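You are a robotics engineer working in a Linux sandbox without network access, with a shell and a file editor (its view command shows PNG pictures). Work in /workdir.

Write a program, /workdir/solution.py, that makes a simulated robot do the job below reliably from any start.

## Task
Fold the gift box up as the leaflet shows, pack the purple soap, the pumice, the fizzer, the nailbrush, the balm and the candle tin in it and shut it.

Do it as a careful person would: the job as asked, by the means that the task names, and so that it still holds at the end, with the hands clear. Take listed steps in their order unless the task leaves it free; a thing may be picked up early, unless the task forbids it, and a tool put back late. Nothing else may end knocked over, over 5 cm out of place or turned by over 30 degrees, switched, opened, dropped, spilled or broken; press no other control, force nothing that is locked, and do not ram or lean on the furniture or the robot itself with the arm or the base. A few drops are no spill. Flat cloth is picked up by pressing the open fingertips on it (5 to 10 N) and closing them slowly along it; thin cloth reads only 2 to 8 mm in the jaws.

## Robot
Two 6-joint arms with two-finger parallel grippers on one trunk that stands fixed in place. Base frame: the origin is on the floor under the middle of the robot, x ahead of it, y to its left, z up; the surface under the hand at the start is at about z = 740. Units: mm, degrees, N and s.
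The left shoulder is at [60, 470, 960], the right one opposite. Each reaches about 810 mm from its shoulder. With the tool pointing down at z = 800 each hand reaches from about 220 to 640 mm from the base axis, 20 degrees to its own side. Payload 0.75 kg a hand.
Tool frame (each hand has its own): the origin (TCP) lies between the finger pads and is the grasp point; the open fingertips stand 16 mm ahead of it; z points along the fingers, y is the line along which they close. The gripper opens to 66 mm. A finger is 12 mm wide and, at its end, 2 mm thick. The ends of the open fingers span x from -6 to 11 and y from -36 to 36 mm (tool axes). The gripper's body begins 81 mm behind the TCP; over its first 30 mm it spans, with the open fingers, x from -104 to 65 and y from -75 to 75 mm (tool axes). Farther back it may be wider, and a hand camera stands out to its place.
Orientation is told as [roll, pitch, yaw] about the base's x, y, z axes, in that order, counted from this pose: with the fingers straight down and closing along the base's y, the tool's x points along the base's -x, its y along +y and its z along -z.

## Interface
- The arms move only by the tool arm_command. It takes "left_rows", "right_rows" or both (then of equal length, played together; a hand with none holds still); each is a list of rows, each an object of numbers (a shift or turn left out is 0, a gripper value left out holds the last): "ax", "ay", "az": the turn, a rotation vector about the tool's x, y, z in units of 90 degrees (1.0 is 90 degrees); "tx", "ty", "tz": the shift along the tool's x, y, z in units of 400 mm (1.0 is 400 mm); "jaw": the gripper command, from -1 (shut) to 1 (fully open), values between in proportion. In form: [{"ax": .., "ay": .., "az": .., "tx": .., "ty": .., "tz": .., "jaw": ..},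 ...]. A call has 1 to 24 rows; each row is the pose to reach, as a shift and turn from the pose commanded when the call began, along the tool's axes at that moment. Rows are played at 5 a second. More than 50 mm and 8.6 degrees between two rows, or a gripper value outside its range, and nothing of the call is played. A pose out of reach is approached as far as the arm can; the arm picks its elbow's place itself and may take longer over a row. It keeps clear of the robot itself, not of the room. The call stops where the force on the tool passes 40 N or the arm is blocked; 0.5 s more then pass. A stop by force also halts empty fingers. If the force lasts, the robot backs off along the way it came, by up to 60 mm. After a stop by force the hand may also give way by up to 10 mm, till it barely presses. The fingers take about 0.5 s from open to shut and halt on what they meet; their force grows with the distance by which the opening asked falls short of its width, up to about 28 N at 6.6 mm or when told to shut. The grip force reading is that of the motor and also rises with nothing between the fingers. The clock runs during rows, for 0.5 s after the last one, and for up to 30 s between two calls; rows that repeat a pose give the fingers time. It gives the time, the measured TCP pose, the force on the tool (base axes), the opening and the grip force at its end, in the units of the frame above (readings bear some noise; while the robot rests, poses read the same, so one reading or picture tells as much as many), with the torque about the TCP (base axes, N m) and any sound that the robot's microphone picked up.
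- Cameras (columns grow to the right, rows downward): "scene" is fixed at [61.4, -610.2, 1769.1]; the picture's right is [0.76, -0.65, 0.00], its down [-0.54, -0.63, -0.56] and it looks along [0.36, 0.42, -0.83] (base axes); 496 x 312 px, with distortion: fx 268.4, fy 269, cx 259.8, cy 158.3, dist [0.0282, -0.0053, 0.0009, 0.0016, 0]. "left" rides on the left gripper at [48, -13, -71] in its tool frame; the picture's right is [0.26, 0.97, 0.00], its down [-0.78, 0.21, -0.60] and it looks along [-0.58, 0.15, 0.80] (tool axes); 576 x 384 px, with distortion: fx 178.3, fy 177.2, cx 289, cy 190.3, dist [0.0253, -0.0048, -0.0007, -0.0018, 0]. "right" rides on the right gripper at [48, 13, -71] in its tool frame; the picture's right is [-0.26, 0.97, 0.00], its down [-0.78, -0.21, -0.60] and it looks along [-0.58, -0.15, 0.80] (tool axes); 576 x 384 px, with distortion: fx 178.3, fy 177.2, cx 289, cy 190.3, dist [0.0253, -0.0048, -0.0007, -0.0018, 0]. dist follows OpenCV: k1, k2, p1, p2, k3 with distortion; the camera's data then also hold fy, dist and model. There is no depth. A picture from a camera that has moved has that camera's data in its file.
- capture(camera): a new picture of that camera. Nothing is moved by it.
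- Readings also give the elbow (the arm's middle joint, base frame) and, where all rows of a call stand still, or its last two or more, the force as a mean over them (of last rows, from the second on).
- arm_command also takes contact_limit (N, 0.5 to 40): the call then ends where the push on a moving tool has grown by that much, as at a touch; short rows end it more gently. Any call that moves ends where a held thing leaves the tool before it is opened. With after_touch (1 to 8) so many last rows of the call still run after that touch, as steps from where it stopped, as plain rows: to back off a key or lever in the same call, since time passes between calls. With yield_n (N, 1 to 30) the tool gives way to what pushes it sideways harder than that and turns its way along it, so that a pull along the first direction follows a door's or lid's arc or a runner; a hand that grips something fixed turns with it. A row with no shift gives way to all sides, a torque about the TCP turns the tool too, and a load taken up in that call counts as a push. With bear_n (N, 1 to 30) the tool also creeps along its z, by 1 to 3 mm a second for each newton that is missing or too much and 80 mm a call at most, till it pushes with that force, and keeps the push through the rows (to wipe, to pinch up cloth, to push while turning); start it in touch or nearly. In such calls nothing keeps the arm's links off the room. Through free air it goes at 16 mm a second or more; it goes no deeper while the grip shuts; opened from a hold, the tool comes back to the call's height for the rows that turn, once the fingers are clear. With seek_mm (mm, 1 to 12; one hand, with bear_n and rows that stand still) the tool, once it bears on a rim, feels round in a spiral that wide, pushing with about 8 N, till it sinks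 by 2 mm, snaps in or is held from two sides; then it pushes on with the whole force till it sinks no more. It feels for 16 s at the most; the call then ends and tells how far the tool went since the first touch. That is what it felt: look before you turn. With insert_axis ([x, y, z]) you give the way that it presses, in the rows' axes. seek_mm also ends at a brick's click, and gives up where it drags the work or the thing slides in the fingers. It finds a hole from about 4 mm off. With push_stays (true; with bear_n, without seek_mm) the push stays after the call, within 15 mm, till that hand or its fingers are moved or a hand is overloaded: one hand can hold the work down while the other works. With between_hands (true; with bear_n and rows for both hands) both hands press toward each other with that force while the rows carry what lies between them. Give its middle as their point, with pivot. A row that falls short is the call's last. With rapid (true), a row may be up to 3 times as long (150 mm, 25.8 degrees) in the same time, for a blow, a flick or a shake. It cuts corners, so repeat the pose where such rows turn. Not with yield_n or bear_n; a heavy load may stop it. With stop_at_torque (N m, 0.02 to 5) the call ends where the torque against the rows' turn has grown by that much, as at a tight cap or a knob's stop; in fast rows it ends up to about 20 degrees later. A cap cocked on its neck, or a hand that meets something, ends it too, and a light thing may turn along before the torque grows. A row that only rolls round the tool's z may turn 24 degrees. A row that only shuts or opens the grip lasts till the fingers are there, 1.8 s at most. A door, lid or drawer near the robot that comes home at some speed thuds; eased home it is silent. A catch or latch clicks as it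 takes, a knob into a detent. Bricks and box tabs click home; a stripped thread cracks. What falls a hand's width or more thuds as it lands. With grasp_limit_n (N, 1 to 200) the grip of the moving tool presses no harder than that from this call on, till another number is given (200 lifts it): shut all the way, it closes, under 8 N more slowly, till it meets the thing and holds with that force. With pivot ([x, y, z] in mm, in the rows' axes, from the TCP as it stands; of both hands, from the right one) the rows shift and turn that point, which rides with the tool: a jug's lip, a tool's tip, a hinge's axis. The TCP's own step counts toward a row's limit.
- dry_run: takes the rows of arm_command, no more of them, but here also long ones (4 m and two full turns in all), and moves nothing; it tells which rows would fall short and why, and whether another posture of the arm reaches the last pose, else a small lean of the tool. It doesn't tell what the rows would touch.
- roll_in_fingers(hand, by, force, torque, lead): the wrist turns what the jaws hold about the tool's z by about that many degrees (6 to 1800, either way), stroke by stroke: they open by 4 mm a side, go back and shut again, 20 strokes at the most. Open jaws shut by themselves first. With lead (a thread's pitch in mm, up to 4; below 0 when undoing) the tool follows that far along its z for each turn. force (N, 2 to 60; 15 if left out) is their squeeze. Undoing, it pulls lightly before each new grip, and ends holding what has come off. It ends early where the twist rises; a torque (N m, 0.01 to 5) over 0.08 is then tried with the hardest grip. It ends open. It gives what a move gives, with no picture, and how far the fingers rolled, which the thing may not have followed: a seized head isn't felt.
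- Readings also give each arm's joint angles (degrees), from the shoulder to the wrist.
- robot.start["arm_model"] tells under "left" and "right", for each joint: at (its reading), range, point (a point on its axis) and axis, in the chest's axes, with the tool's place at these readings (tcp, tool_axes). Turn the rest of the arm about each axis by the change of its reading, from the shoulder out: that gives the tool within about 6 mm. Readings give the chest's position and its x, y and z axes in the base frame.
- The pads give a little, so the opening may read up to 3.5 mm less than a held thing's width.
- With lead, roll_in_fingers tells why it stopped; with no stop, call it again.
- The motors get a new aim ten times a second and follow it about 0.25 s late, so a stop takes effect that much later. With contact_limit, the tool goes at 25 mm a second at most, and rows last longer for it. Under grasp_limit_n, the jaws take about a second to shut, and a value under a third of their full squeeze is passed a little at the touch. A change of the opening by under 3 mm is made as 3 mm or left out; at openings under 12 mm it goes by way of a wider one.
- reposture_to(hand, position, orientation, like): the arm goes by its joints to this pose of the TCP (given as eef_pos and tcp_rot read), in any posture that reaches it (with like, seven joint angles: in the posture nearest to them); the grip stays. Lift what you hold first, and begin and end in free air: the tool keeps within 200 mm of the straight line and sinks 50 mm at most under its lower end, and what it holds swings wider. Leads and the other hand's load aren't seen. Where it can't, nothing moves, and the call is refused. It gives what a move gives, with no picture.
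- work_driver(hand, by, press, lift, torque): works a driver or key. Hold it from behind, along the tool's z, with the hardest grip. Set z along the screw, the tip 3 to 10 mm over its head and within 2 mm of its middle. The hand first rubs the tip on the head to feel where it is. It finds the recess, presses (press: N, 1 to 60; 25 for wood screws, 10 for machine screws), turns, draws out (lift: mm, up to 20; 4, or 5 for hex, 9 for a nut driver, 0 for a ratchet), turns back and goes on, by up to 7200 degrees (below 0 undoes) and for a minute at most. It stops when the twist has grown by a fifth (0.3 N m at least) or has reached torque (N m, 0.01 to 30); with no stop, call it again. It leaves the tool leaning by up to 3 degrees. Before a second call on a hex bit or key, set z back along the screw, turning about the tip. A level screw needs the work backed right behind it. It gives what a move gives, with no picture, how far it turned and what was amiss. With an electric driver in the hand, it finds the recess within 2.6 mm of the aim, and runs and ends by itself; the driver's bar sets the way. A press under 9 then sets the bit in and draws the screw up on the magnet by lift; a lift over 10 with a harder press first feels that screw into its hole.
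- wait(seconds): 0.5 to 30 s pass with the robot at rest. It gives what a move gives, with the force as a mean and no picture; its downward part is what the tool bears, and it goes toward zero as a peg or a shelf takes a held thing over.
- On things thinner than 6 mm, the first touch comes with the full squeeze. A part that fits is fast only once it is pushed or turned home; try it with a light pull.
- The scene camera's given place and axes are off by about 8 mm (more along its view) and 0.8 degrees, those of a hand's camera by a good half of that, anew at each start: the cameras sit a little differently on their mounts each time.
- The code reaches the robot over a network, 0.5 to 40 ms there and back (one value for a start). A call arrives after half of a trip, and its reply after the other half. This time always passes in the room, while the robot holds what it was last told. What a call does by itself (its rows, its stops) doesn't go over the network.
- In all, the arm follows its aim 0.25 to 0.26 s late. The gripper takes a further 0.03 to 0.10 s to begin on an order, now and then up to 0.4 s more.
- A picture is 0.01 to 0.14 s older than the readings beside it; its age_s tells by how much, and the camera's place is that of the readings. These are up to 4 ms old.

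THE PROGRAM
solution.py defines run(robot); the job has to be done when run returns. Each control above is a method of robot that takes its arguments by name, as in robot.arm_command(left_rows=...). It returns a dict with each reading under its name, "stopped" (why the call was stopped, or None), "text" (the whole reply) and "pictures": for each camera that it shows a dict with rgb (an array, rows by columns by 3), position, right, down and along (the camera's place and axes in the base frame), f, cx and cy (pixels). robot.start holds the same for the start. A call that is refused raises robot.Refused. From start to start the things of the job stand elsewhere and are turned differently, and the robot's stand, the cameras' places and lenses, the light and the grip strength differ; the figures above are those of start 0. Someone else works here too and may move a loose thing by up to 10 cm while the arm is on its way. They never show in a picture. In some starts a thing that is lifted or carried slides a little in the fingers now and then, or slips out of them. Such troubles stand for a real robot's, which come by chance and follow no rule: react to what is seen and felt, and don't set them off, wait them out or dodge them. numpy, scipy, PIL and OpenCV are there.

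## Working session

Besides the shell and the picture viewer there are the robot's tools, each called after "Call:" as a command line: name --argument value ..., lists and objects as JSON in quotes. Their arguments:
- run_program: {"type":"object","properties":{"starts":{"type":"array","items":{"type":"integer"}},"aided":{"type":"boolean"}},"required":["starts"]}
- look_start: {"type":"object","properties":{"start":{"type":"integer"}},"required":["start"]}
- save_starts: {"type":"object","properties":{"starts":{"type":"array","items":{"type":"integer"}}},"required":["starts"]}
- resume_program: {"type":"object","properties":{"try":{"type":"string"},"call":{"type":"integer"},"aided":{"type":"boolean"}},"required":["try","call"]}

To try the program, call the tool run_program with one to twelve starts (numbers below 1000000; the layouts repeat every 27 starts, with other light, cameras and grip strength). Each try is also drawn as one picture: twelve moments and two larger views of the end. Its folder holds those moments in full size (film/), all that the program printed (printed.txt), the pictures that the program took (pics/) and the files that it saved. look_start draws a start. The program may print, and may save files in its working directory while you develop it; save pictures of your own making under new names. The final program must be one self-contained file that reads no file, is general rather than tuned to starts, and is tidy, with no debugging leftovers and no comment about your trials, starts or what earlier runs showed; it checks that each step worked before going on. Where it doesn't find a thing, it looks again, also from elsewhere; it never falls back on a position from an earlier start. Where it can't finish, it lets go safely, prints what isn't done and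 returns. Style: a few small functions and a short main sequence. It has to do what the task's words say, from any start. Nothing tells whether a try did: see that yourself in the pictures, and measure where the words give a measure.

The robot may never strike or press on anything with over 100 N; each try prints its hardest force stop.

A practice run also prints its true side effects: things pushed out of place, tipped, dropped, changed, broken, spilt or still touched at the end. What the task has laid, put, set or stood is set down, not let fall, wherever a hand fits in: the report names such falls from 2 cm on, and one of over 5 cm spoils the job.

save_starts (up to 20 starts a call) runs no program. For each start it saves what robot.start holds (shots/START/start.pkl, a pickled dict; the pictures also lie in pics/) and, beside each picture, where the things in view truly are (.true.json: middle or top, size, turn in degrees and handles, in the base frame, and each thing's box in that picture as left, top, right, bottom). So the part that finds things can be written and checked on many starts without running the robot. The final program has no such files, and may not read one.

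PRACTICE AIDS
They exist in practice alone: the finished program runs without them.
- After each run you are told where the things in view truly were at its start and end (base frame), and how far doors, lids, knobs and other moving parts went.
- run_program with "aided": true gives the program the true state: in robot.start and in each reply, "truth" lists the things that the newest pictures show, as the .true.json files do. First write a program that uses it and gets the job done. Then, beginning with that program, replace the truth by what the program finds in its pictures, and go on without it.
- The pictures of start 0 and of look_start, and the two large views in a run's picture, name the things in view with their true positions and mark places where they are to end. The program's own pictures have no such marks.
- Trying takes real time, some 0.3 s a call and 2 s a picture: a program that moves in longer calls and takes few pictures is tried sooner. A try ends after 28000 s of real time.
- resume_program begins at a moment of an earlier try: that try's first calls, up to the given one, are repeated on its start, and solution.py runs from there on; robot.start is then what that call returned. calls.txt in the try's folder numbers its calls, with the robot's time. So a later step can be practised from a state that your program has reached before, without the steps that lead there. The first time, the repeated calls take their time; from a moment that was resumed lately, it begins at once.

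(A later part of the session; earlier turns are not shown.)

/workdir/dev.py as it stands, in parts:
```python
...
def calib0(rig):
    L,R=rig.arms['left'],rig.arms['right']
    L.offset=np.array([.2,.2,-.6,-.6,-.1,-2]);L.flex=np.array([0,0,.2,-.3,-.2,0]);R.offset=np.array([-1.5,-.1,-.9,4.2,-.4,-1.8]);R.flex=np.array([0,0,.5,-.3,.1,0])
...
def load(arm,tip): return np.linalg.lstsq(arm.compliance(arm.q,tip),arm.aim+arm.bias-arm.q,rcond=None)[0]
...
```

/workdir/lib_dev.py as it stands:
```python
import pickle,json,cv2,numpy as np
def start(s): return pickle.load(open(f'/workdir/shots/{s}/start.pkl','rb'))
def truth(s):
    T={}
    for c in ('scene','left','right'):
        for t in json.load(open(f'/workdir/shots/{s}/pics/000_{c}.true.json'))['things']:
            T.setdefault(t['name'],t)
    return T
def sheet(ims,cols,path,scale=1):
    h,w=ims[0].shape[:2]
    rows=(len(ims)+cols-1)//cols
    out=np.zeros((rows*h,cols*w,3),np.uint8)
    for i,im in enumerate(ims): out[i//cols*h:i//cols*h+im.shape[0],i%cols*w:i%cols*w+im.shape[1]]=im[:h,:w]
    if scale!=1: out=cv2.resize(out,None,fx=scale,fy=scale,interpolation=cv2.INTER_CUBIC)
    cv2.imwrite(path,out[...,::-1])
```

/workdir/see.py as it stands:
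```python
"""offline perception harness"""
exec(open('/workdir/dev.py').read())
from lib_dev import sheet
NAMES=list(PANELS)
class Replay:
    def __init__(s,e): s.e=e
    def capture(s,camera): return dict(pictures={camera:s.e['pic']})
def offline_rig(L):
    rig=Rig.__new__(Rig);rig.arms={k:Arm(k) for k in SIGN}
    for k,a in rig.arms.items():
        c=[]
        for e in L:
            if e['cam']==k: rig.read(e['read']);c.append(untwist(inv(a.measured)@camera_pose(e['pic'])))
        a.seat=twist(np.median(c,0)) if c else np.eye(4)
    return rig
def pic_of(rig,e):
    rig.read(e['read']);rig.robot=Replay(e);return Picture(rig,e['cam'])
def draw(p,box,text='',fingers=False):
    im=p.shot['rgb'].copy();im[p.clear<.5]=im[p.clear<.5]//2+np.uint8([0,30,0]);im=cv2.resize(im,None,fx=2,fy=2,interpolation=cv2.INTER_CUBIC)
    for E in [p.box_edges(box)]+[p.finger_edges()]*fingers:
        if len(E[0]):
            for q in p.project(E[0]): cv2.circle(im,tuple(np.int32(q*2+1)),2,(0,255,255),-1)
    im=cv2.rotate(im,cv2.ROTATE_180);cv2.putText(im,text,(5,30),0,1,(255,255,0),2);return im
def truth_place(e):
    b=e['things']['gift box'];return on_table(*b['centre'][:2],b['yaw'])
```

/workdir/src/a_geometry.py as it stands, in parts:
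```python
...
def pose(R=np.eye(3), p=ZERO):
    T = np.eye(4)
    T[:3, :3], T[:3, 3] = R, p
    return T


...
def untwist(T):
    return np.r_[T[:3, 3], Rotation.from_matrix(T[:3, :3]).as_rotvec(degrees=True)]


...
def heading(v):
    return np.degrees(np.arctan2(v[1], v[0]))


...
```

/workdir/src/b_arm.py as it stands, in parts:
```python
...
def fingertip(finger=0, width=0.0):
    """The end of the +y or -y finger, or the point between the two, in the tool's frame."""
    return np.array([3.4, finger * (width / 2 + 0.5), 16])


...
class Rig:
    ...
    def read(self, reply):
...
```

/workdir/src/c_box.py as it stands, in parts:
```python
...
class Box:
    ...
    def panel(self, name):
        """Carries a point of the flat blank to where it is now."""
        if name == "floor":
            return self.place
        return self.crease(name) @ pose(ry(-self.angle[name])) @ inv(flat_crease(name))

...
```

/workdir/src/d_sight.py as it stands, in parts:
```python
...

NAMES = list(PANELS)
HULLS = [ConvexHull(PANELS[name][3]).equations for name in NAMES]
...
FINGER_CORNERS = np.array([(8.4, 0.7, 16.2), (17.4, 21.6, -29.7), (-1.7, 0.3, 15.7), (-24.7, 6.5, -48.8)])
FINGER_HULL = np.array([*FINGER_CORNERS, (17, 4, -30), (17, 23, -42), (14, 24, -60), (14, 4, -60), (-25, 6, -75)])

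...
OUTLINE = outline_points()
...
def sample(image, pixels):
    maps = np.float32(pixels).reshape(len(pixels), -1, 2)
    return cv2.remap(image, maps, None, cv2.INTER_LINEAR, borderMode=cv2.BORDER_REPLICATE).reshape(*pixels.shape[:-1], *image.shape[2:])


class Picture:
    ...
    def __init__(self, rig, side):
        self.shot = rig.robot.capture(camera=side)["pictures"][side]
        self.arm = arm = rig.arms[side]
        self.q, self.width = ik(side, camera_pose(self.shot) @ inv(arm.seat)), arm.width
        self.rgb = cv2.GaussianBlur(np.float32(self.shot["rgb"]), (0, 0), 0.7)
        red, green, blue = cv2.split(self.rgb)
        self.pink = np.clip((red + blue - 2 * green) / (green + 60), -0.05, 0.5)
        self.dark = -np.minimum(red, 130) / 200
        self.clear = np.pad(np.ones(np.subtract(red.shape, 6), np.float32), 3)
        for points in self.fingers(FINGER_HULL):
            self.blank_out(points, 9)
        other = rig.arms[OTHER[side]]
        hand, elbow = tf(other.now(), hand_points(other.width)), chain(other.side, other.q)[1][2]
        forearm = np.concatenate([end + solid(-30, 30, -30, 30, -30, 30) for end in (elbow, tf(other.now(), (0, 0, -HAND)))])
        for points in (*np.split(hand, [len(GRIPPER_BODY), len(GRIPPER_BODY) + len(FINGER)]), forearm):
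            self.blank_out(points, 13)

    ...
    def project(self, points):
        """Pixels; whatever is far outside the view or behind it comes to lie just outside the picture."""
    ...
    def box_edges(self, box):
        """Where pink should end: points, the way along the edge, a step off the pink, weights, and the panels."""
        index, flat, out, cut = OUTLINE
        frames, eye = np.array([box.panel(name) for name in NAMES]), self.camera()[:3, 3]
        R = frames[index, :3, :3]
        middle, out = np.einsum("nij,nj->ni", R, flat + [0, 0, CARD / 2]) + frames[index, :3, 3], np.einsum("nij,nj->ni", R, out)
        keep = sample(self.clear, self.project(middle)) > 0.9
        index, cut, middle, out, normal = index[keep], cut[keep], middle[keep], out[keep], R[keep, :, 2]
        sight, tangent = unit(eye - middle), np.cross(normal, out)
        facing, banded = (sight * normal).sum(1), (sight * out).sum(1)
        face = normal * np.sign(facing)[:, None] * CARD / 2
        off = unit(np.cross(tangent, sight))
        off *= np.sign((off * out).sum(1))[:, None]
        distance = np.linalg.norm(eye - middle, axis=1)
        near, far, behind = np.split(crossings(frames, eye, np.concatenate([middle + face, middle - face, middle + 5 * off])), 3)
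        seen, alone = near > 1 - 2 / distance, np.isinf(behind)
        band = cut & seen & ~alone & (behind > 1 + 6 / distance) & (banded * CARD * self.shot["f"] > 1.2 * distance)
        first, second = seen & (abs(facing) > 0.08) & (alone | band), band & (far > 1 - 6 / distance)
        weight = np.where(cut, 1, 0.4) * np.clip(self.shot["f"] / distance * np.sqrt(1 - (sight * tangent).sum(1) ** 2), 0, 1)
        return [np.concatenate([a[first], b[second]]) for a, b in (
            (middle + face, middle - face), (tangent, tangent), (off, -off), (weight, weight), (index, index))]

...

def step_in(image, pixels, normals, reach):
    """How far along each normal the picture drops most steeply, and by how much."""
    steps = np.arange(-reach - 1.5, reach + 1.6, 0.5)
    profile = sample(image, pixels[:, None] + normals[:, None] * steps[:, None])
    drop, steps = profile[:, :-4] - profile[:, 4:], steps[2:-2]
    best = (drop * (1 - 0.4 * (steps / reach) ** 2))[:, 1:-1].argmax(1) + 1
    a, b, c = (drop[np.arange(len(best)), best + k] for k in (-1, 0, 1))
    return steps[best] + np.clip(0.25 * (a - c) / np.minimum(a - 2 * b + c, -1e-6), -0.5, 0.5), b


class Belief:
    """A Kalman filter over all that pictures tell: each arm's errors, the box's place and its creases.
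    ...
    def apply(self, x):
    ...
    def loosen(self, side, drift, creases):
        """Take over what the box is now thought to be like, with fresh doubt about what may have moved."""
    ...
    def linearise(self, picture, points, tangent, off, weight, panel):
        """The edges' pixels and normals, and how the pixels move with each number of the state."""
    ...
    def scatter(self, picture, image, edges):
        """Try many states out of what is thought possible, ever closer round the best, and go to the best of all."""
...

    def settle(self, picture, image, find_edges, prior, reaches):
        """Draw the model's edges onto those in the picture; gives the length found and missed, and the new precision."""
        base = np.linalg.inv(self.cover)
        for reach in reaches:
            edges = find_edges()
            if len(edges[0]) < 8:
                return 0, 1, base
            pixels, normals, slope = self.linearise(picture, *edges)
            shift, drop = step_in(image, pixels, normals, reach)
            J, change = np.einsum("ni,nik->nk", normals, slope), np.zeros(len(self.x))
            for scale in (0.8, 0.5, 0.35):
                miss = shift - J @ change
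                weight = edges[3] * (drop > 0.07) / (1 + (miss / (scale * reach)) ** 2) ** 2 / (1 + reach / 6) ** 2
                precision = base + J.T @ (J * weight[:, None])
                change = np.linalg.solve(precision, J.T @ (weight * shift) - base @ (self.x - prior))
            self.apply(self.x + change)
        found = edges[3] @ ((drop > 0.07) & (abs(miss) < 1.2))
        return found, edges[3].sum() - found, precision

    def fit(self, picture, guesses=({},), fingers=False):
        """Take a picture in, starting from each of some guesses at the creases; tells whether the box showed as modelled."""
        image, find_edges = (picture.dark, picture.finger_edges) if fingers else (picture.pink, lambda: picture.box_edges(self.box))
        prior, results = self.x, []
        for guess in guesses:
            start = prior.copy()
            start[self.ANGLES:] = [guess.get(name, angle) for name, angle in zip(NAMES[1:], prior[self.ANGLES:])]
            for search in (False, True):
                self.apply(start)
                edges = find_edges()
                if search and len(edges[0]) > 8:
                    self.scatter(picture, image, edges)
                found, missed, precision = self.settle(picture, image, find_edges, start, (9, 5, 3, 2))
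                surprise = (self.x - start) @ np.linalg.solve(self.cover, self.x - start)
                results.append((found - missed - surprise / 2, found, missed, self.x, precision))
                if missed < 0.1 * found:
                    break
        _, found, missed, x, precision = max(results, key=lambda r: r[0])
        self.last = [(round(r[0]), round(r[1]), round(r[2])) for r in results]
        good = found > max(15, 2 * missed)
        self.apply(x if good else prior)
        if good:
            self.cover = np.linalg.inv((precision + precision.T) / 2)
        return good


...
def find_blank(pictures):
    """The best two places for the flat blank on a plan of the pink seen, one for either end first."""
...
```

View /workdir/v/a.png

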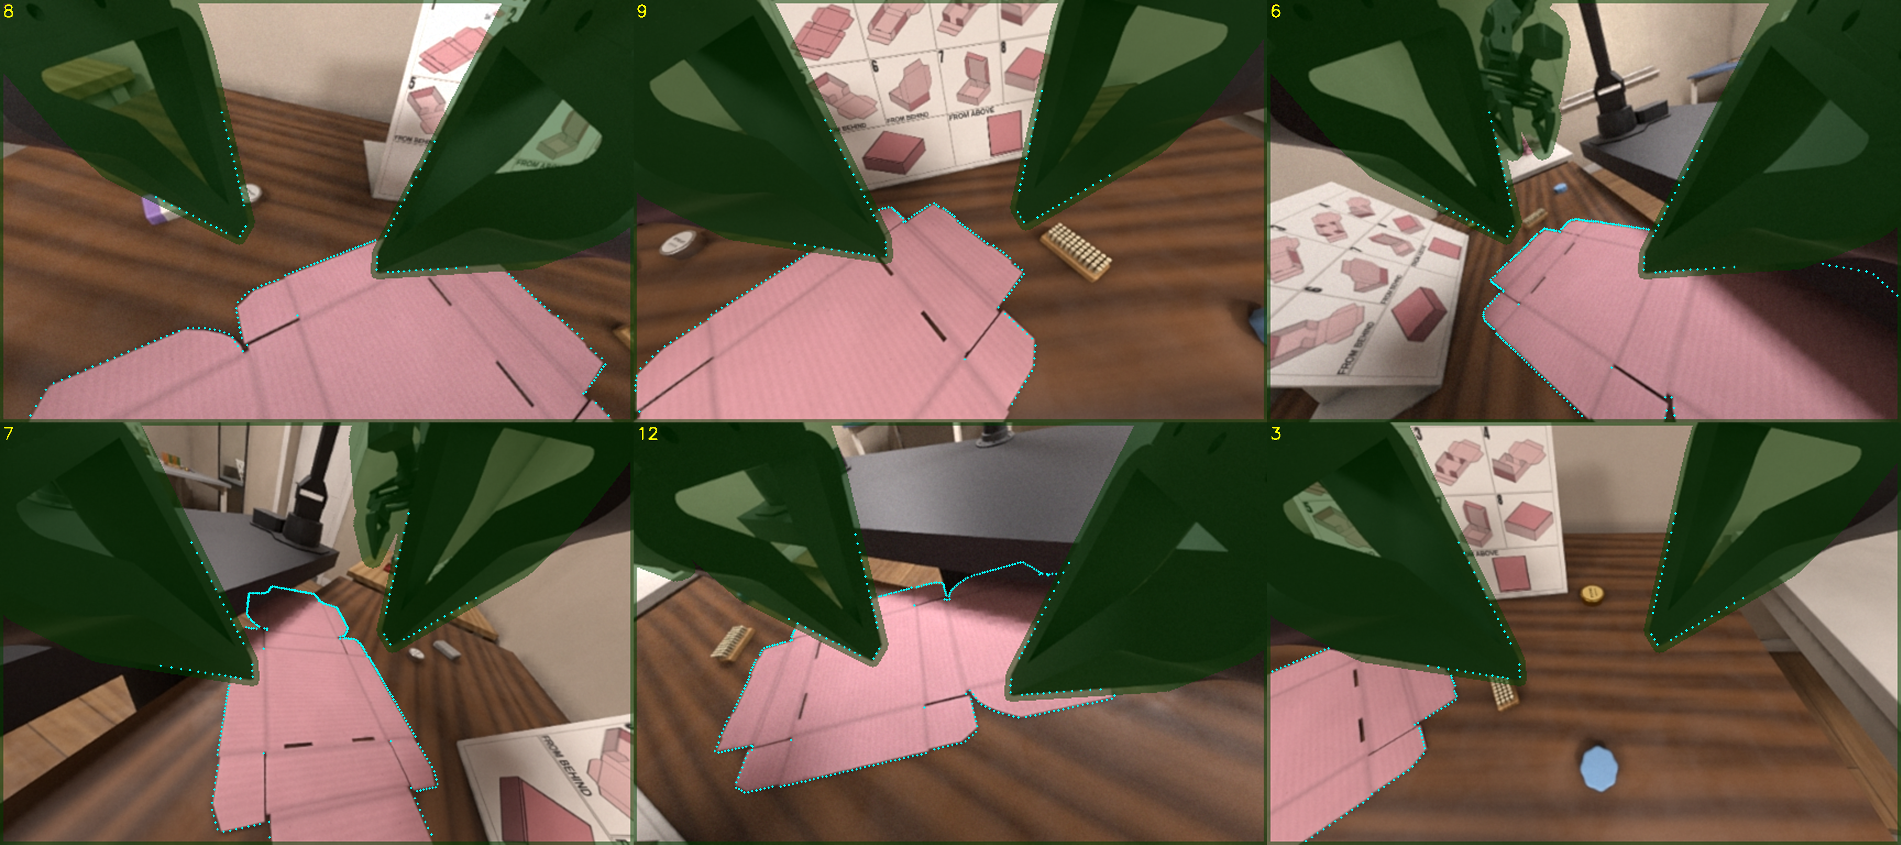

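```bash
cd /workdir; python3 - <<'E'
s=open('src/d_sight.py').read()
s=s.replace("(17, 4, -30), (17, 23, -42), (14, 24, -60), (14, 4, -60), (-25, 6, -75)])","(17, 4, -30), (18, 28, -42), (18, 25, -55), (14, 4, -60), (-25, 6, -75)])")
s=s.replace("keep = sample(self.clear, self.project(middle)) > 0.9","keep = (sample(self.clear, self.project(middle)) > 0.9) & (middle[:, 0] > 200)")
open('src/d_sight.py','w').write(s)
E
cat > t5.py <<'E'
exec(open('see.py').read())
for st in (28,36,39,45,46,51):
    L=pickle.load(open('runs/069_start%d/log.pkl'%st,'rb'));rig=offline_rig(L);T=truth_place(L[-1])
    P=[pic_of(rig,e) for e in L];places=find_blank(P[2:10])
    box=Box(places[0]);B=Belief(rig,box);D=[];F=[]
    for i in range(2,6): B.loosen(L[i]['cam'],0,{});ok=B.fit(P[i],fingers=True)
    for i in (8,9,6,7,10,11,12,13,0,1):
        p=pic_of(rig,L[i]);B.loosen(L[i]['cam'],0,{});ok=B.fit(p)
        px,n,_=B.linearise(p,*p.box_edges(box));a,d=step_in(p.pink,px,n,2);b,e=step_in(p.rgb[...,2].copy(),px,n,2);k=(d>.1)&(e>30)
        D.append((np.median((a-b)[k]),np.median(a[k]),np.median(abs(a[k]))))
    print(st,np.round(np.mean(D,0),2).tolist(),'err',untwist(inv(T)@box.place)[[0,1,5]],B.x[:6],B.x[24:30])
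E
python3 t5.py
cat > t6.py <<'E'
exec(open('see.py').read())
runs=sys.argv[1].split(',');show=eval(sys.argv[2]);ims=[];rng=np.random.default_rng(1)
L=sum([pickle.load(open(glob.glob('runs/%s_*/log.pkl'%r)[0],'rb')) for r in runs],[]);rig=offline_rig(L)
box=Box(truth_place(L[0]));B=Belief(rig,box);calib0(rig)
for k,a in rig.arms.items(): B.x[B.ARM[k]:][:12]=np.r_[a.offset,a.flex-FLEX]
B.apply(B.x)
for k in SIGN:
  for e in [e for e in L if e['cam']==k and e['read'][k+'_width']>25][:3]: B.loosen(k,0,{});B.fit(pic_of(rig,e),fingers=True)
for i,e in enumerate(L):
    T=truth_place(e);box.place=T@pose(rz(rng.normal()*3),np.r_[rng.normal(size=2)*10,0]);box.angle.update(e['ang'])
    cs={k:6 for k in e['fresh'] if e['ang'][k]>5}
    for k in cs: box.angle[k]+=rng.normal()*5
    t0=time.time();p=pic_of(rig,e);B.loosen(e['cam'],12,cs);ok=B.fit(p);sd=np.sqrt(np.diag(B.cover))[B.ANGLES:]
    print(i,e['cam'][0],e['call'],'ok' if ok else 'BAD',B.last,untwist(inv(T)@box.place)[[0,1,5]],' '.join('%s%+.0f'%(k[:1]+k[-2:],box.angle[k]-e['ang'][k]) for k in sorted(cs) if sd[NAMES.index(k)-1]<2.5),'tilt' if e['things']['gift box']['tilt'] else '')
    if i in show: ims.append(draw(p,box,str(i)))
print(B.x[:24],B.x[24:48])
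if ims: sheet(ims,3,'v/a.png',.55)
E
python3 t6.py 058 "(4,9,10,18,20,35)"
```

```text
28 [1.16, 0.08, 0.3] err [-4.8  0.7 -1.2] [ 0.2  0.3 -0.7  1.7 -0.2  1.8] [ 0.2  0.3 -0.1 -0.9  0.9 -0.4]
36 [1.14, 0.13, 0.3] err [-1.7  1.7  0.1] [ 1.1  0.  -0.5 -0.7 -2.2  1. ] [-0.5 -0.  -0.7  0.6  2.   1.8]
39 [1.16, 0.1, 0.3] err [-4.2  2.5  0.5] [ 0.7  0.2 -0.6 -0.2 -0.3 -1. ] [-0.3  0.2 -0.3  2.  -0.4  0.3]
45 [1.11, 0.05, 0.31] err [-8.3 -2.4 -0.4] [-0.2 -0.5  0.1  2.3 -0.8  2.8] [-1.2 -0.4 -0.1  4.4  1.4 -2.4]
46 [1.17, 0.06, 0.27] err [-9.4  4.9 -0.9] [-0.3 -0.1 -0.6  3.3  1.8  3.8] [ 1.8  0.1 -0.1 -4.5  0.7  3.4]
51 [1.1, 0.08, 0.26] err [-0.5 -2.3 -0.7] [-0.  -0.   0.   0.8 -2.1  2.4] [-0.9  0.  -0.2  2.9 -0.7 -2.5]
0 l 102 ok [(17, 23, 6), (19, 24, 5)] [3.4 4.1 0.4]  
1 l 105 ok [(24, 32, 8), (22, 33, 10)] [-0.1  4.7  0.3] se++0 
2 l 107 ok [(21, 25, 4), (21, 25, 4)] [-0.7  2.3 -0.1]  
3 r 113 ok [(71, 87, 15), (71, 87, 15)] [-3.9 -0.3 -0.1] se+-1 se-+2 
4 r 122 ok [(48, 74, 24), (52, 76, 22)] [-4.8  1.5  0.6] ier-3 se-+3 
5 l 129 ok [(55, 73, 18), (55, 73, 18)] [-2.9 -2.  -0.3]  
6 l 133 ok [(-50, 9, 58), (45, 56, 7)] [-2.6  2.3 -0.5] br++2 se++1 
7 l 135 ok [(28, 46, 17), (42, 53, 9)] [-2.  -0.8 -0. ] br++0 se+-0 se-+1 
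8 l 141 ok [(79, 86, 5)] [-4.3 -0.1  0. ] br+-1 se++1 
9 l 148 ok [(48, 63, 15), (48, 63, 15)] [-2.3  0.2  0.4]  
10 l 152 ok [(36, 63, 26), (49, 67, 17)] [-1.6  0.8  0.5] br-+2 se--0 
11 l 154 BAD [(5, 35, 28), (8, 37, 28)] [ -9.8 -11.1   0.8]  
12 l 160 ok [(100, 112, 10)] [-5.1  0.2 -0.1] br+-1 br--1 se-+2 
13 r 167 ok [(22, 64, 40), (56, 81, 23)] [-2.7 -4.9  1.3] ier+2 
14 r 171 ok [(25, 41, 14), (44, 49, 3)] [-0.6 -4.4  0.2] fr++1 se++1 
15 r 173 ok [(21, 34, 12), (32, 42, 9)] [ 1.6 -4.3  0.4] fr++0 se+-1 
16 r 179 ok [(73, 80, 6)] [-0.6 -4.9  0.6] br++1 fr++1 se++1 
17 r 186 ok [(-17, 10, 27), (51, 55, 2)] [ 0.5 -0.3  0.5] ier-2 
18 r 190 ok [(35, 47, 12), (35, 47, 12)] [-3.8  2.7  1.7] fr--1 
19 r 192 BAD [(33, 76, 40), (38, 87, 45)] [-10.3   6.7   1.4]  
20 r 198 ok [(43, 77, 33), (42, 79, 36)] [-1.4 -2.7  0.4] br++2 fr++0 fr-+1 
21 r 204 ok [(44, 46, 2)] [ 0.4 -0.9  0.3] ier-3 
22 r 209 ok [(15, 38, 22), (28, 46, 17)] [-1.6  0.9  0.1]  
23 r 212 BAD [(-25, 4, 29), (-25, 5, 30)] [ -5.9 -10.6   2.5]  
24 r 215 ok [(39, 43, 4)] [ 2.2 -0.2  1.2] fr+-2 fr-+0 tilt
25 r 218 ok [(43, 48, 4)] [ 0.5 -1.2  0.9] fnt-2 fr-+1 
26 r 221 ok [(7, 32, 23), (19, 38, 17)] [ 2.3 -0.5 -0. ] fnt-1 
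27 r 223 ok [(20, 47, 26), (30, 51, 19)] [ 1.2 -2.6  0.3] fnt+1 fr--5 
28 r 226 ok [(17, 40, 21), (24, 44, 17)] [ 5.  -1.6  1.1] fnt+2 fr+-7 fr--5 
29 r 228 ok [(-40, 2, 43), (21, 41, 17)] [-1.5 -3.1  0.7] fnt+2 fr--4 
30 r 230 BAD [(2, 24, 21), (1, 19, 17)] [-4.4 -2.1 -3.5]  
31 r 232 BAD [(15, 32, 16), (9, 20, 10)] [-12.6   5.2  -1.6]  
32 r 234 BAD [(-11, 7, 18), (-1, 18, 18)] [-14.1   7.7   0.8]  
33 r 236 BAD [(-9, 9, 19), (-9, 10, 19)] [-15.4   6.2  -1.8]  
34 r 238 BAD [(2, 16, 14), (1, 17, 16)] [-8.7  0.8 -1.4]  
35 r 242 ok [(48, 72, 23), (48, 72, 23)] [-2.1 -3.5  0.1] br++1 fnt+2 
[ 0.  -0.1 -0.3 -0.2 -0.2 -2.5  0.  -0.  -0.   0.   0.  -0.  -0.   0.   0.   0.1 -0.  -0.   5.5  2.  -5.7 -0.2  0.1  0. ] [-2.  -0.3 -0.5  4.7 -0.4 -2.6  0.  -0.   0.1  0.   0.5  0.  -0.  -0.  -0.   0.  -0.   0.   5.6  0.2 -3.8 -0.7 -0.1  0.4]
```

View /workdir/v/a.png

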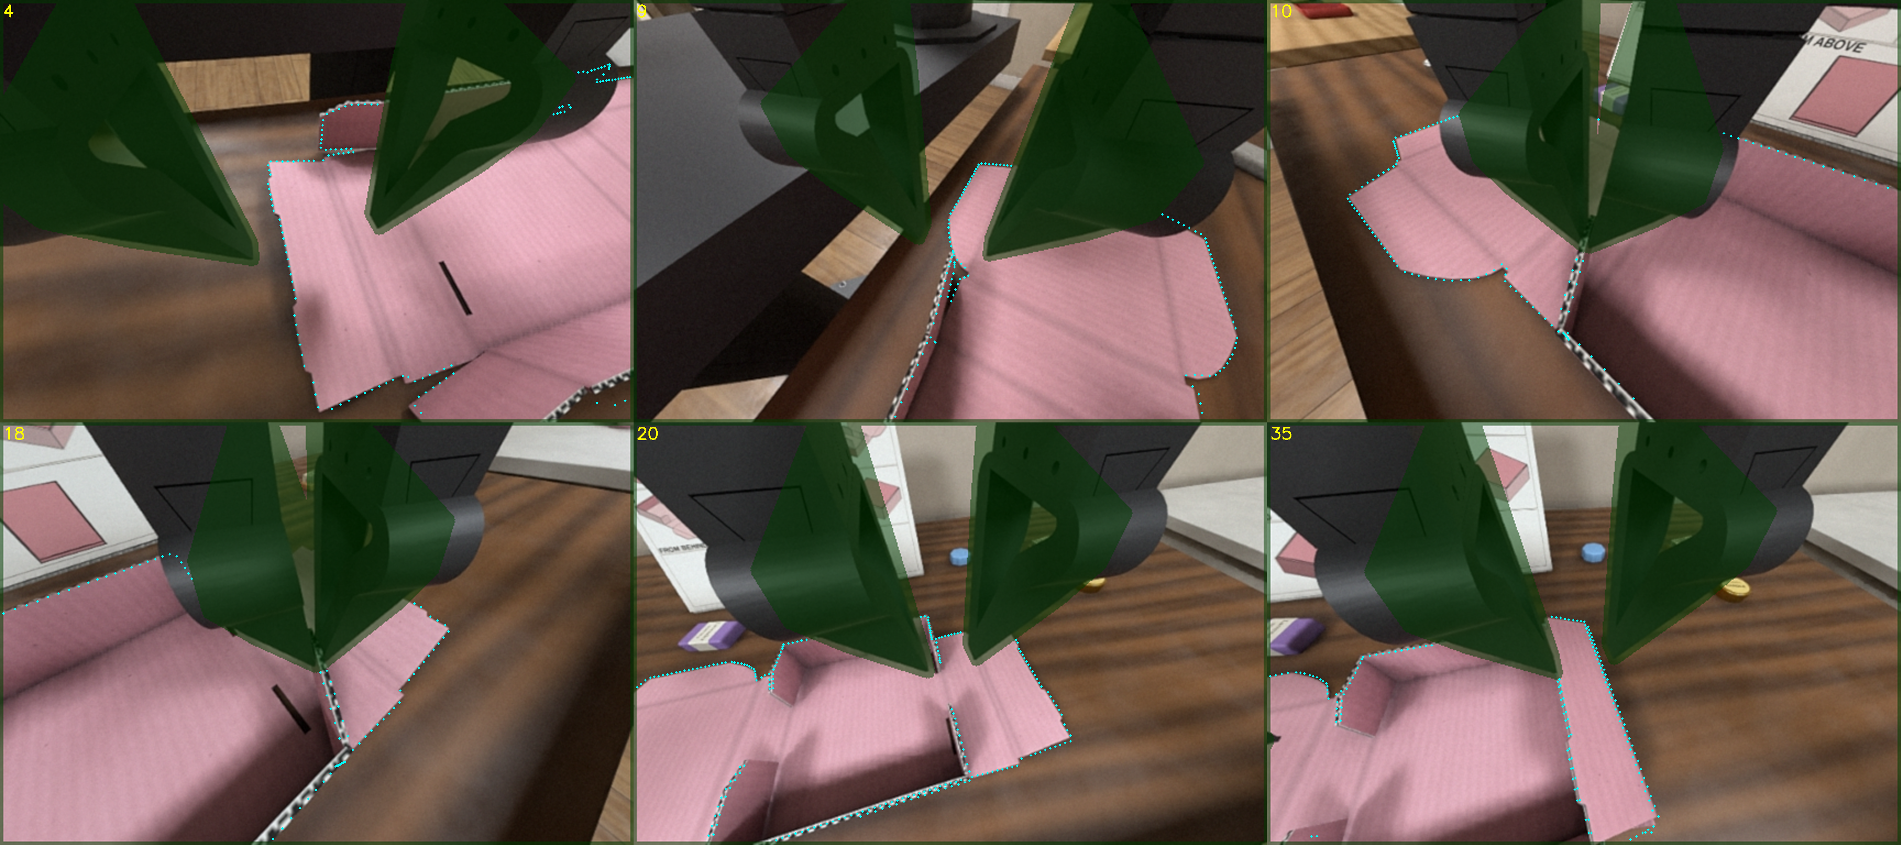

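```bash
cd /workdir; python3 - <<'E'
s=open('src/d_sight.py').read()
s=s.replace("(17, 4, -30), (18, 28, -42), (18, 25, -55), (14, 4, -60), (-25, 6, -75)])","(18, 5, -35), (22, 26, -35), (24, 27, -43), (18, 34, -56),\n                        (18, 36, -70), (18, 5, -70), (-25, 6, -75)])")
s=s.replace('''        self.dark =''','''        self.linear_pink = (red + blue - 2 * green) / 200
        self.dark =''')
s=s.replace("def settle(self, picture, image, find_edges, prior, reaches):","def settle(self, picture, images, find_edges, prior):").replace("for reach in reaches:","for reach in (9, 5, 3, 2):").replace("step_in(image, pixels, normals, reach)\n            J,","step_in(images[reach < 4], pixels, normals, reach)\n            shift = shift - BIAS\n            J,")
s=s.replace("image, find_edges = (picture.dark, picture.finger_edges) if fingers else (picture.pink, lambda: picture.box_edges(self.box))","images = [picture.dark] * 2 if fingers else [picture.pink, picture.linear_pink]\n        find_edges = picture.finger_edges if fingers else lambda: picture.box_edges(self.box)")
s=s.replace("self.scatter(picture, image, edges)","self.scatter(picture, images[0], edges)").replace("self.settle(picture, image, find_edges, start, (9, 5, 3, 2))","self.settle(picture, images, find_edges, start)")
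s=s.replace("NAMES = list(PANELS)","BIAS = 0\nNAMES = list(PANELS)")
open('src/d_sight.py','w').write(s)
E
cat > t5.py <<'E'
exec(open('see.py').read())
for bias in (-.4,0,.4,.8):
  E=[];S=0;D=[];M=[]
  for st in (28,36,39,45,46,51):
    L=pickle.load(open('runs/069_start%d/log.pkl'%st,'rb'));rig=offline_rig(L);T=truth_place(L[-1])
    P=[pic_of(rig,e) for e in L]
    box=Box(T);B=Belief(rig,box);BIAS=0
    for i in range(2,6): B.loosen(L[i]['cam'],0,{});ok=B.fit(P[i],fingers=True)
    BIAS=bias;x0=B.x.copy()
    for i in (8,9,6,7,10,11,12,13,0,1):
        p=pic_of(rig,L[i]);B.loosen(L[i]['cam'],0,{});ok=B.fit(p);r=max(B.last);S+=r[1]-r[2]-r[0]
        px,n,_=B.linearise(p,*p.box_edges(box));a,d=step_in(p.linear_pink,px,n,2);b,e=step_in(p.rgb[...,2].copy(),px,n,2);k=(d>.1)&(e>30)
        D.append((np.median((a-b)[k]),np.median(a[k]),np.median(abs(a[k]-bias)),r[1],r[2]))
    E.append(untwist(inv(T)@box.place)[[0,1,5]]);M+=[(B.x-x0)[18:21],(B.x-x0)[42:45]]
  print(bias,'surprise',S,np.round(np.mean(D,0),2).tolist(),'err',np.mean(E,0),np.std(E,0),'mount change',np.mean(M,0))
E
python3 t5.py; python3 t6.py 058 "(4,9,11,19,20,32)" | cut -c1-100 | grep -c BAD
```

```text
-0.4 surprise 46 [0.07, -0.37, 0.22, 64.8, 4.98] err [-3.6  0.4 -0.3] [2.2 2.  0.5] mount change [-0.  -0.1  0. ]
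0 surprise 45 [0.07, -0.0, 0.22, 65.33, 4.37] err [-3.   0.2 -0.2] [2.2 2.  0.6] mount change [ 0.  -0.1  0. ]
0.4 surprise 46 [0.06, 0.37, 0.22, 64.95, 4.87] err [-2.3 -0.1 -0.2] [2.6 2.1 0.7] mount change [ 0.1 -0.1  0.1]
0.8 surprise 47 [0.05, 0.72, 0.22, 63.5, 6.35] err [-1.7 -0.7 -0.2] [3.1 2.4 0.9] mount change [ 0.1 -0.1  0.1]
11
```

View /workdir/v/a.png

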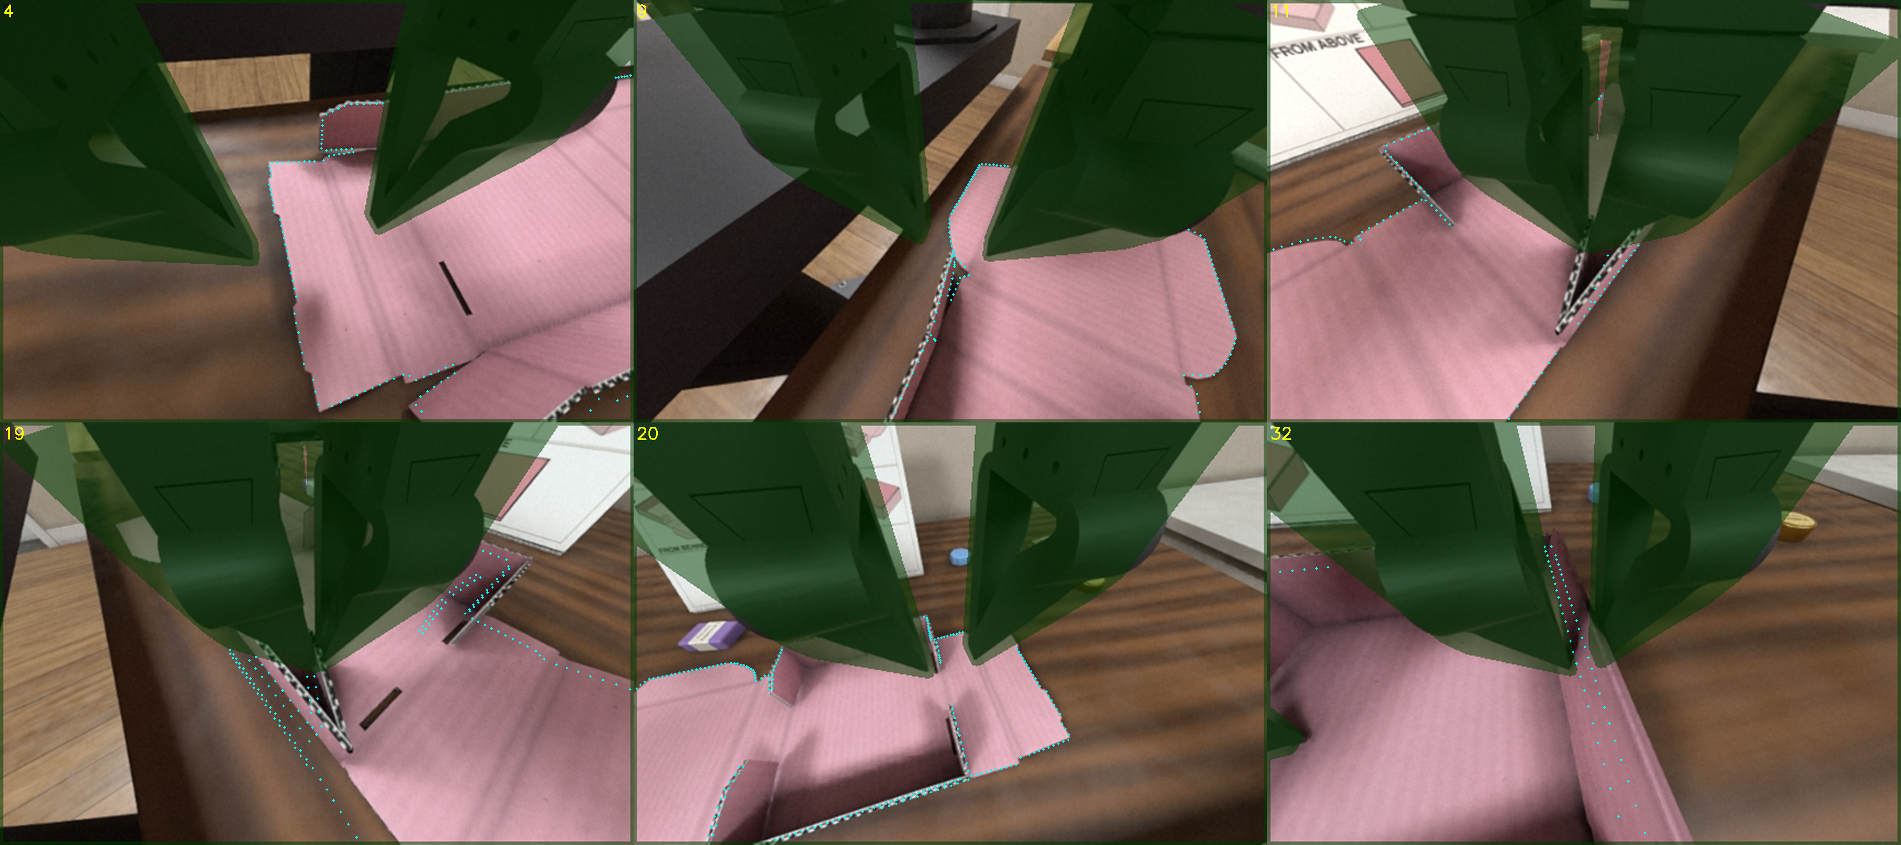

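```bash
cd /workdir; sed -i '/shift = shift - BIAS/d; /^BIAS = 0/d' src/d_sight.py; cat > t7.py <<'E'
exec(open('see.py').read())
from collections import defaultdict
rng=np.random.default_rng(1);R=defaultdict(list);bad=[];n=0;ims=[];AE=defaultdict(list)
L=sum([pickle.load(open(glob.glob('runs/%s_*/log.pkl'%r)[0],'rb')) for r in '051,052,053,055,056,057,058,062,063,064,067,068'.split(',')],[]);rig=offline_rig(L)
box=Box(truth_place(L[0]));B=Belief(rig,box);calib0(rig)
for k,a in rig.arms.items(): B.x[B.ARM[k]:][:12]=np.r_[a.offset,a.flex-FLEX]
B.apply(B.x)
for k in SIGN:
  for e in [e for e in L if e['cam']==k and e['read'][k+'_width']>60][:3]: B.loosen(k,0,{});B.fit(pic_of(rig,e),fingers=True)
for i,e in enumerate(L):
    p=pic_of(rig,e)
    if e['things']['gift box']['tilt'] or tf(p.arm.now(),fingertip())[2]<(786 if p.width>20 else 800): continue
    T=truth_place(e);box.place=T@pose(rz(rng.normal()*3),np.r_[rng.normal(size=2)*10,0]);box.angle.update(e['ang'])
    cs={k:6 for k in e['ang'] if abs(e['ang'][k])>3}
    for k in cs: box.angle[k]+=rng.normal()*4
    B.loosen(e['cam'],12,cs);ok=B.fit(p);sd=np.sqrt(np.diag(B.cover))[B.ANGLES:];n+=1;err=untwist(inv(T)@box.place)[[0,1,5]]
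    r=max(B.last)
    if not ok or abs(err[:2]).max()>7 or r[2]>.4*r[1]: print(i,e['call'],ok,B.last,err);bad.append(draw(p,box,str(i)))
    if not ok: continue
    for k in cs:
        if k in e['fresh'] and sd[NAMES.index(k)-1]<2: AE[k.strip('+-')+('L' if e['ang'][k]<40 else 'H')].append(box.angle[k]-e['ang'][k])
    E=p.box_edges(box);px,nn,_=B.linearise(p,*E);a,d=step_in(p.linear_pink,px,nn,4)
    for P,t,off,w,k,a1,d1,n1,q in zip(*E,a,d,nn,px):
        if d1<.1 or w<.3: continue
        nm=NAMES[k];F=box.panel(nm);f=tf(inv(F),P);j=np.argmin(np.linalg.norm(OUTLINE[1][:,:2]-f[:2],axis=1)+99*(OUTLINE[0]!=k));o=OUTLINE[2][j];s=n1@(p.project(P+F[:3,:3]@o)-q)
        if abs(s)>.6: R[nm.strip('+-'),int(round(heading(o*[np.sign(f[0]),1,1])/10)*10),'flat' if P[2]<745 and abs(F[2,2])>.99 else 'up','cut' if OUTLINE[3][j] else 'crease','1' if s>0 else '2'].append(a1/s)
print(n,len(bad))
print('; '.join('%s %d %s %s %s: %.1f±%.1f'%(*k,np.median(v),np.subtract(*np.percentile(v,[75,25]))/1.35) for k,v in sorted(R.items()) if len(v)>40))
print({k:(len(v),round(np.mean(v),1),round(np.std(v),1)) for k,v in AE.items()})
if bad: sheet(bad[:9],3,'v/a.png',.5)
E
python3 t7.py | sed 's/np.float64//g'
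```

```text
18 93 True [(67, 71, 2)] [8.2 3.7 1.3]
36 91 False [(-78, 0, 78), (21, 49, 25)] [ -8.8 -15.1   1.1]
51 74 True [(14, 15, 1)] [-2.6 -7.   0.9]
79 221 False [(-8, 24, 32), (-7, 25, 31)] [1.3 2.6 2.3]
80 223 False [(-1, 30, 30), (-2, 30, 30)] [-2.9 14.4  0.4]
81 226 False [(-25, 18, 41), (-20, 17, 36)] [-14.   -0.4  -0.3]
88 242 True [(31, 63, 31), (28, 61, 33)] [ 0.9 -0.3  1.7]
104 298 True [(-18, 0, 18), (13, 16, 0)] [8.2 2.7 0.9]
106 303 False [(-14, 1, 15), (-62, 0, 1)] [  5.6 -21.4  -1.1]
115 343 False [(-20, 0, 20), (12, 15, 2)] [-1.3  3.1 -3.7]
116 349 False [(-3, 37, 39), (-2, 37, 38)] [ -3.3 -14.3  -1.1]
118 357 True [(27, 37, 9), (33, 63, 29)] [-3.6  3.5  0. ]
125 392 False [(-17, 0, 17), (14, 15, 0)] [ 6.4 -9.4 -2.6]
129 410 False [(-45, 1, 46), (-33, 10, 42)] [-7.9 -8.9  3.1]
130 413 False [(-59, 37, 95), (24, 71, 46)] [-1.8 -6.3 -5.2]
151 396 False [(-14, 0, 14), (12, 14, 1)] [ 3.3 -4.9 -2.3]
153 401 False [(-13, 1, 14), (15, 15, 0)] [-8.6 -2.5  0. ]
154 408 False [(-46, 2, 47), (-18, 19, 36)] [ 8.8  2.7 -3. ]
155 413 False [(-25, 0, 25), (-20, 8, 26)] [-0.8 -4.  -7.3]
158 427 False [(-26, 9, 34), (-30, 7, 36)] [-5.8 -7.9  2.8]
160 437 False [(-63, 5, 68), (-51, 10, 60)] [  5.9 -12.2   1.6]
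161 439 False [(-42, 2, 45), (-23, 4, 26)] [ 1.9 13.6 -4.7]
162 441 False [(-37, 3, 40), (-41, 0, 41)] [ -2.9 -11.4   0.5]
163 444 False [(-50, 13, 63), (-10, 16, 26)] [-4.   7.4 -0.3]
164 446 False [(-14, 13, 27), (-57, 10, 67)] [-2.1 -7.9  3.9]
165 448 False [(-34, 16, 50), (-25, 3, 27)] [ 0.9  7.7 -3.1]
167 437 False [(-26, 1, 27), (-25, 2, 26)] [17.7 -6.8  0.8]
168 439 False [(-33, 1, 34), (-33, 1, 33)] [20.2 -4.7  0.9]
169 441 False [(-21, 2, 23), (-26, 0, 26)] [  9.2 -28.6  -5.5]
170 444 False [(-19, 15, 34), (-58, 4, 62)] [10.5 -3.4 -2.3]
171 446 False [(-27, 16, 43), (-28, 17, 45)] [ 6.5 18.7 -0.9]
172 448 False [(-22, 15, 36), (-79, 2, 82)] [-13.3 -16.6   1.1]
173 450 False [(-4, 22, 26), (-19, 12, 31)] [ 6.1 -7.  -4. ]
174 454 False [(-4, 29, 32), (-18, 42, 60)] [ 8.5 -6.  -0.5]
175 456 False [(-3, 24, 27), (-19, 25, 43)] [-14.5 -23.8   1.7]
176 460 False [(-30, 25, 53), (-15, 31, 46)] [-3.4  6.  -0. ]
177 462 False [(-38, 21, 59), (-43, 38, 81)] [ 0.2 -3.4 -0.3]
178 464 False [(-27, 27, 53), (-1, 31, 31)] [-24.4 -10.   -2.7]
119 38
back 0 flat cut 1: -0.4±0.7; back ear 0 up cut 1: -0.0±0.4; back ear 0 up cut 2: 0.4±0.4; flap 10 up cut 1: -0.1±0.3; flap 90 up cut 1: 0.0±0.2; front 0 flat cut 1: 0.6±0.7; front ear -30 up cut 1: -0.0±0.3; front ear 0 up cut 1: 0.2±0.4; inner -90 flat cut 1: -0.0±0.3; inner -90 up cut 1: -0.0±0.2; inner 0 flat cut 1: -0.4±0.4; inner 0 up cut 1: -0.3±0.6; side 0 flat cut 1: -0.0±0.2; side 0 up cut 1: 0.0±0.1; wing -70 flat cut 1: 0.6±0.8; wing -40 flat cut 1: -0.7±0.5; wing -30 flat cut 1: -1.0±0.6; wing -20 flat cut 1: -0.7±0.6; wing 0 flat cut 1: 0.2±0.3; wing 0 up cut 1: 0.0±0.2; wing 70 flat cut 1: -0.2±0.3; wing 70 up cut 1: -0.1±0.2
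{'sideH': (19, (-0.8), (1.5)), 'innerL': (4, (-1.3), (1.2)), 'front earL': (8, (-0.9), (0.9)), 'back earL': (2, (-0.3), (0.3)), 'back earH': (8, (0.8), (1.5)), 'front earH': (4, (-0.8), (0.4)), 'frontH': (1, (-2.6), (0.0)), 'flapH': (10, (-0.0), (0.6)), 'wingH': (7, (0.1), (1.0))}
```

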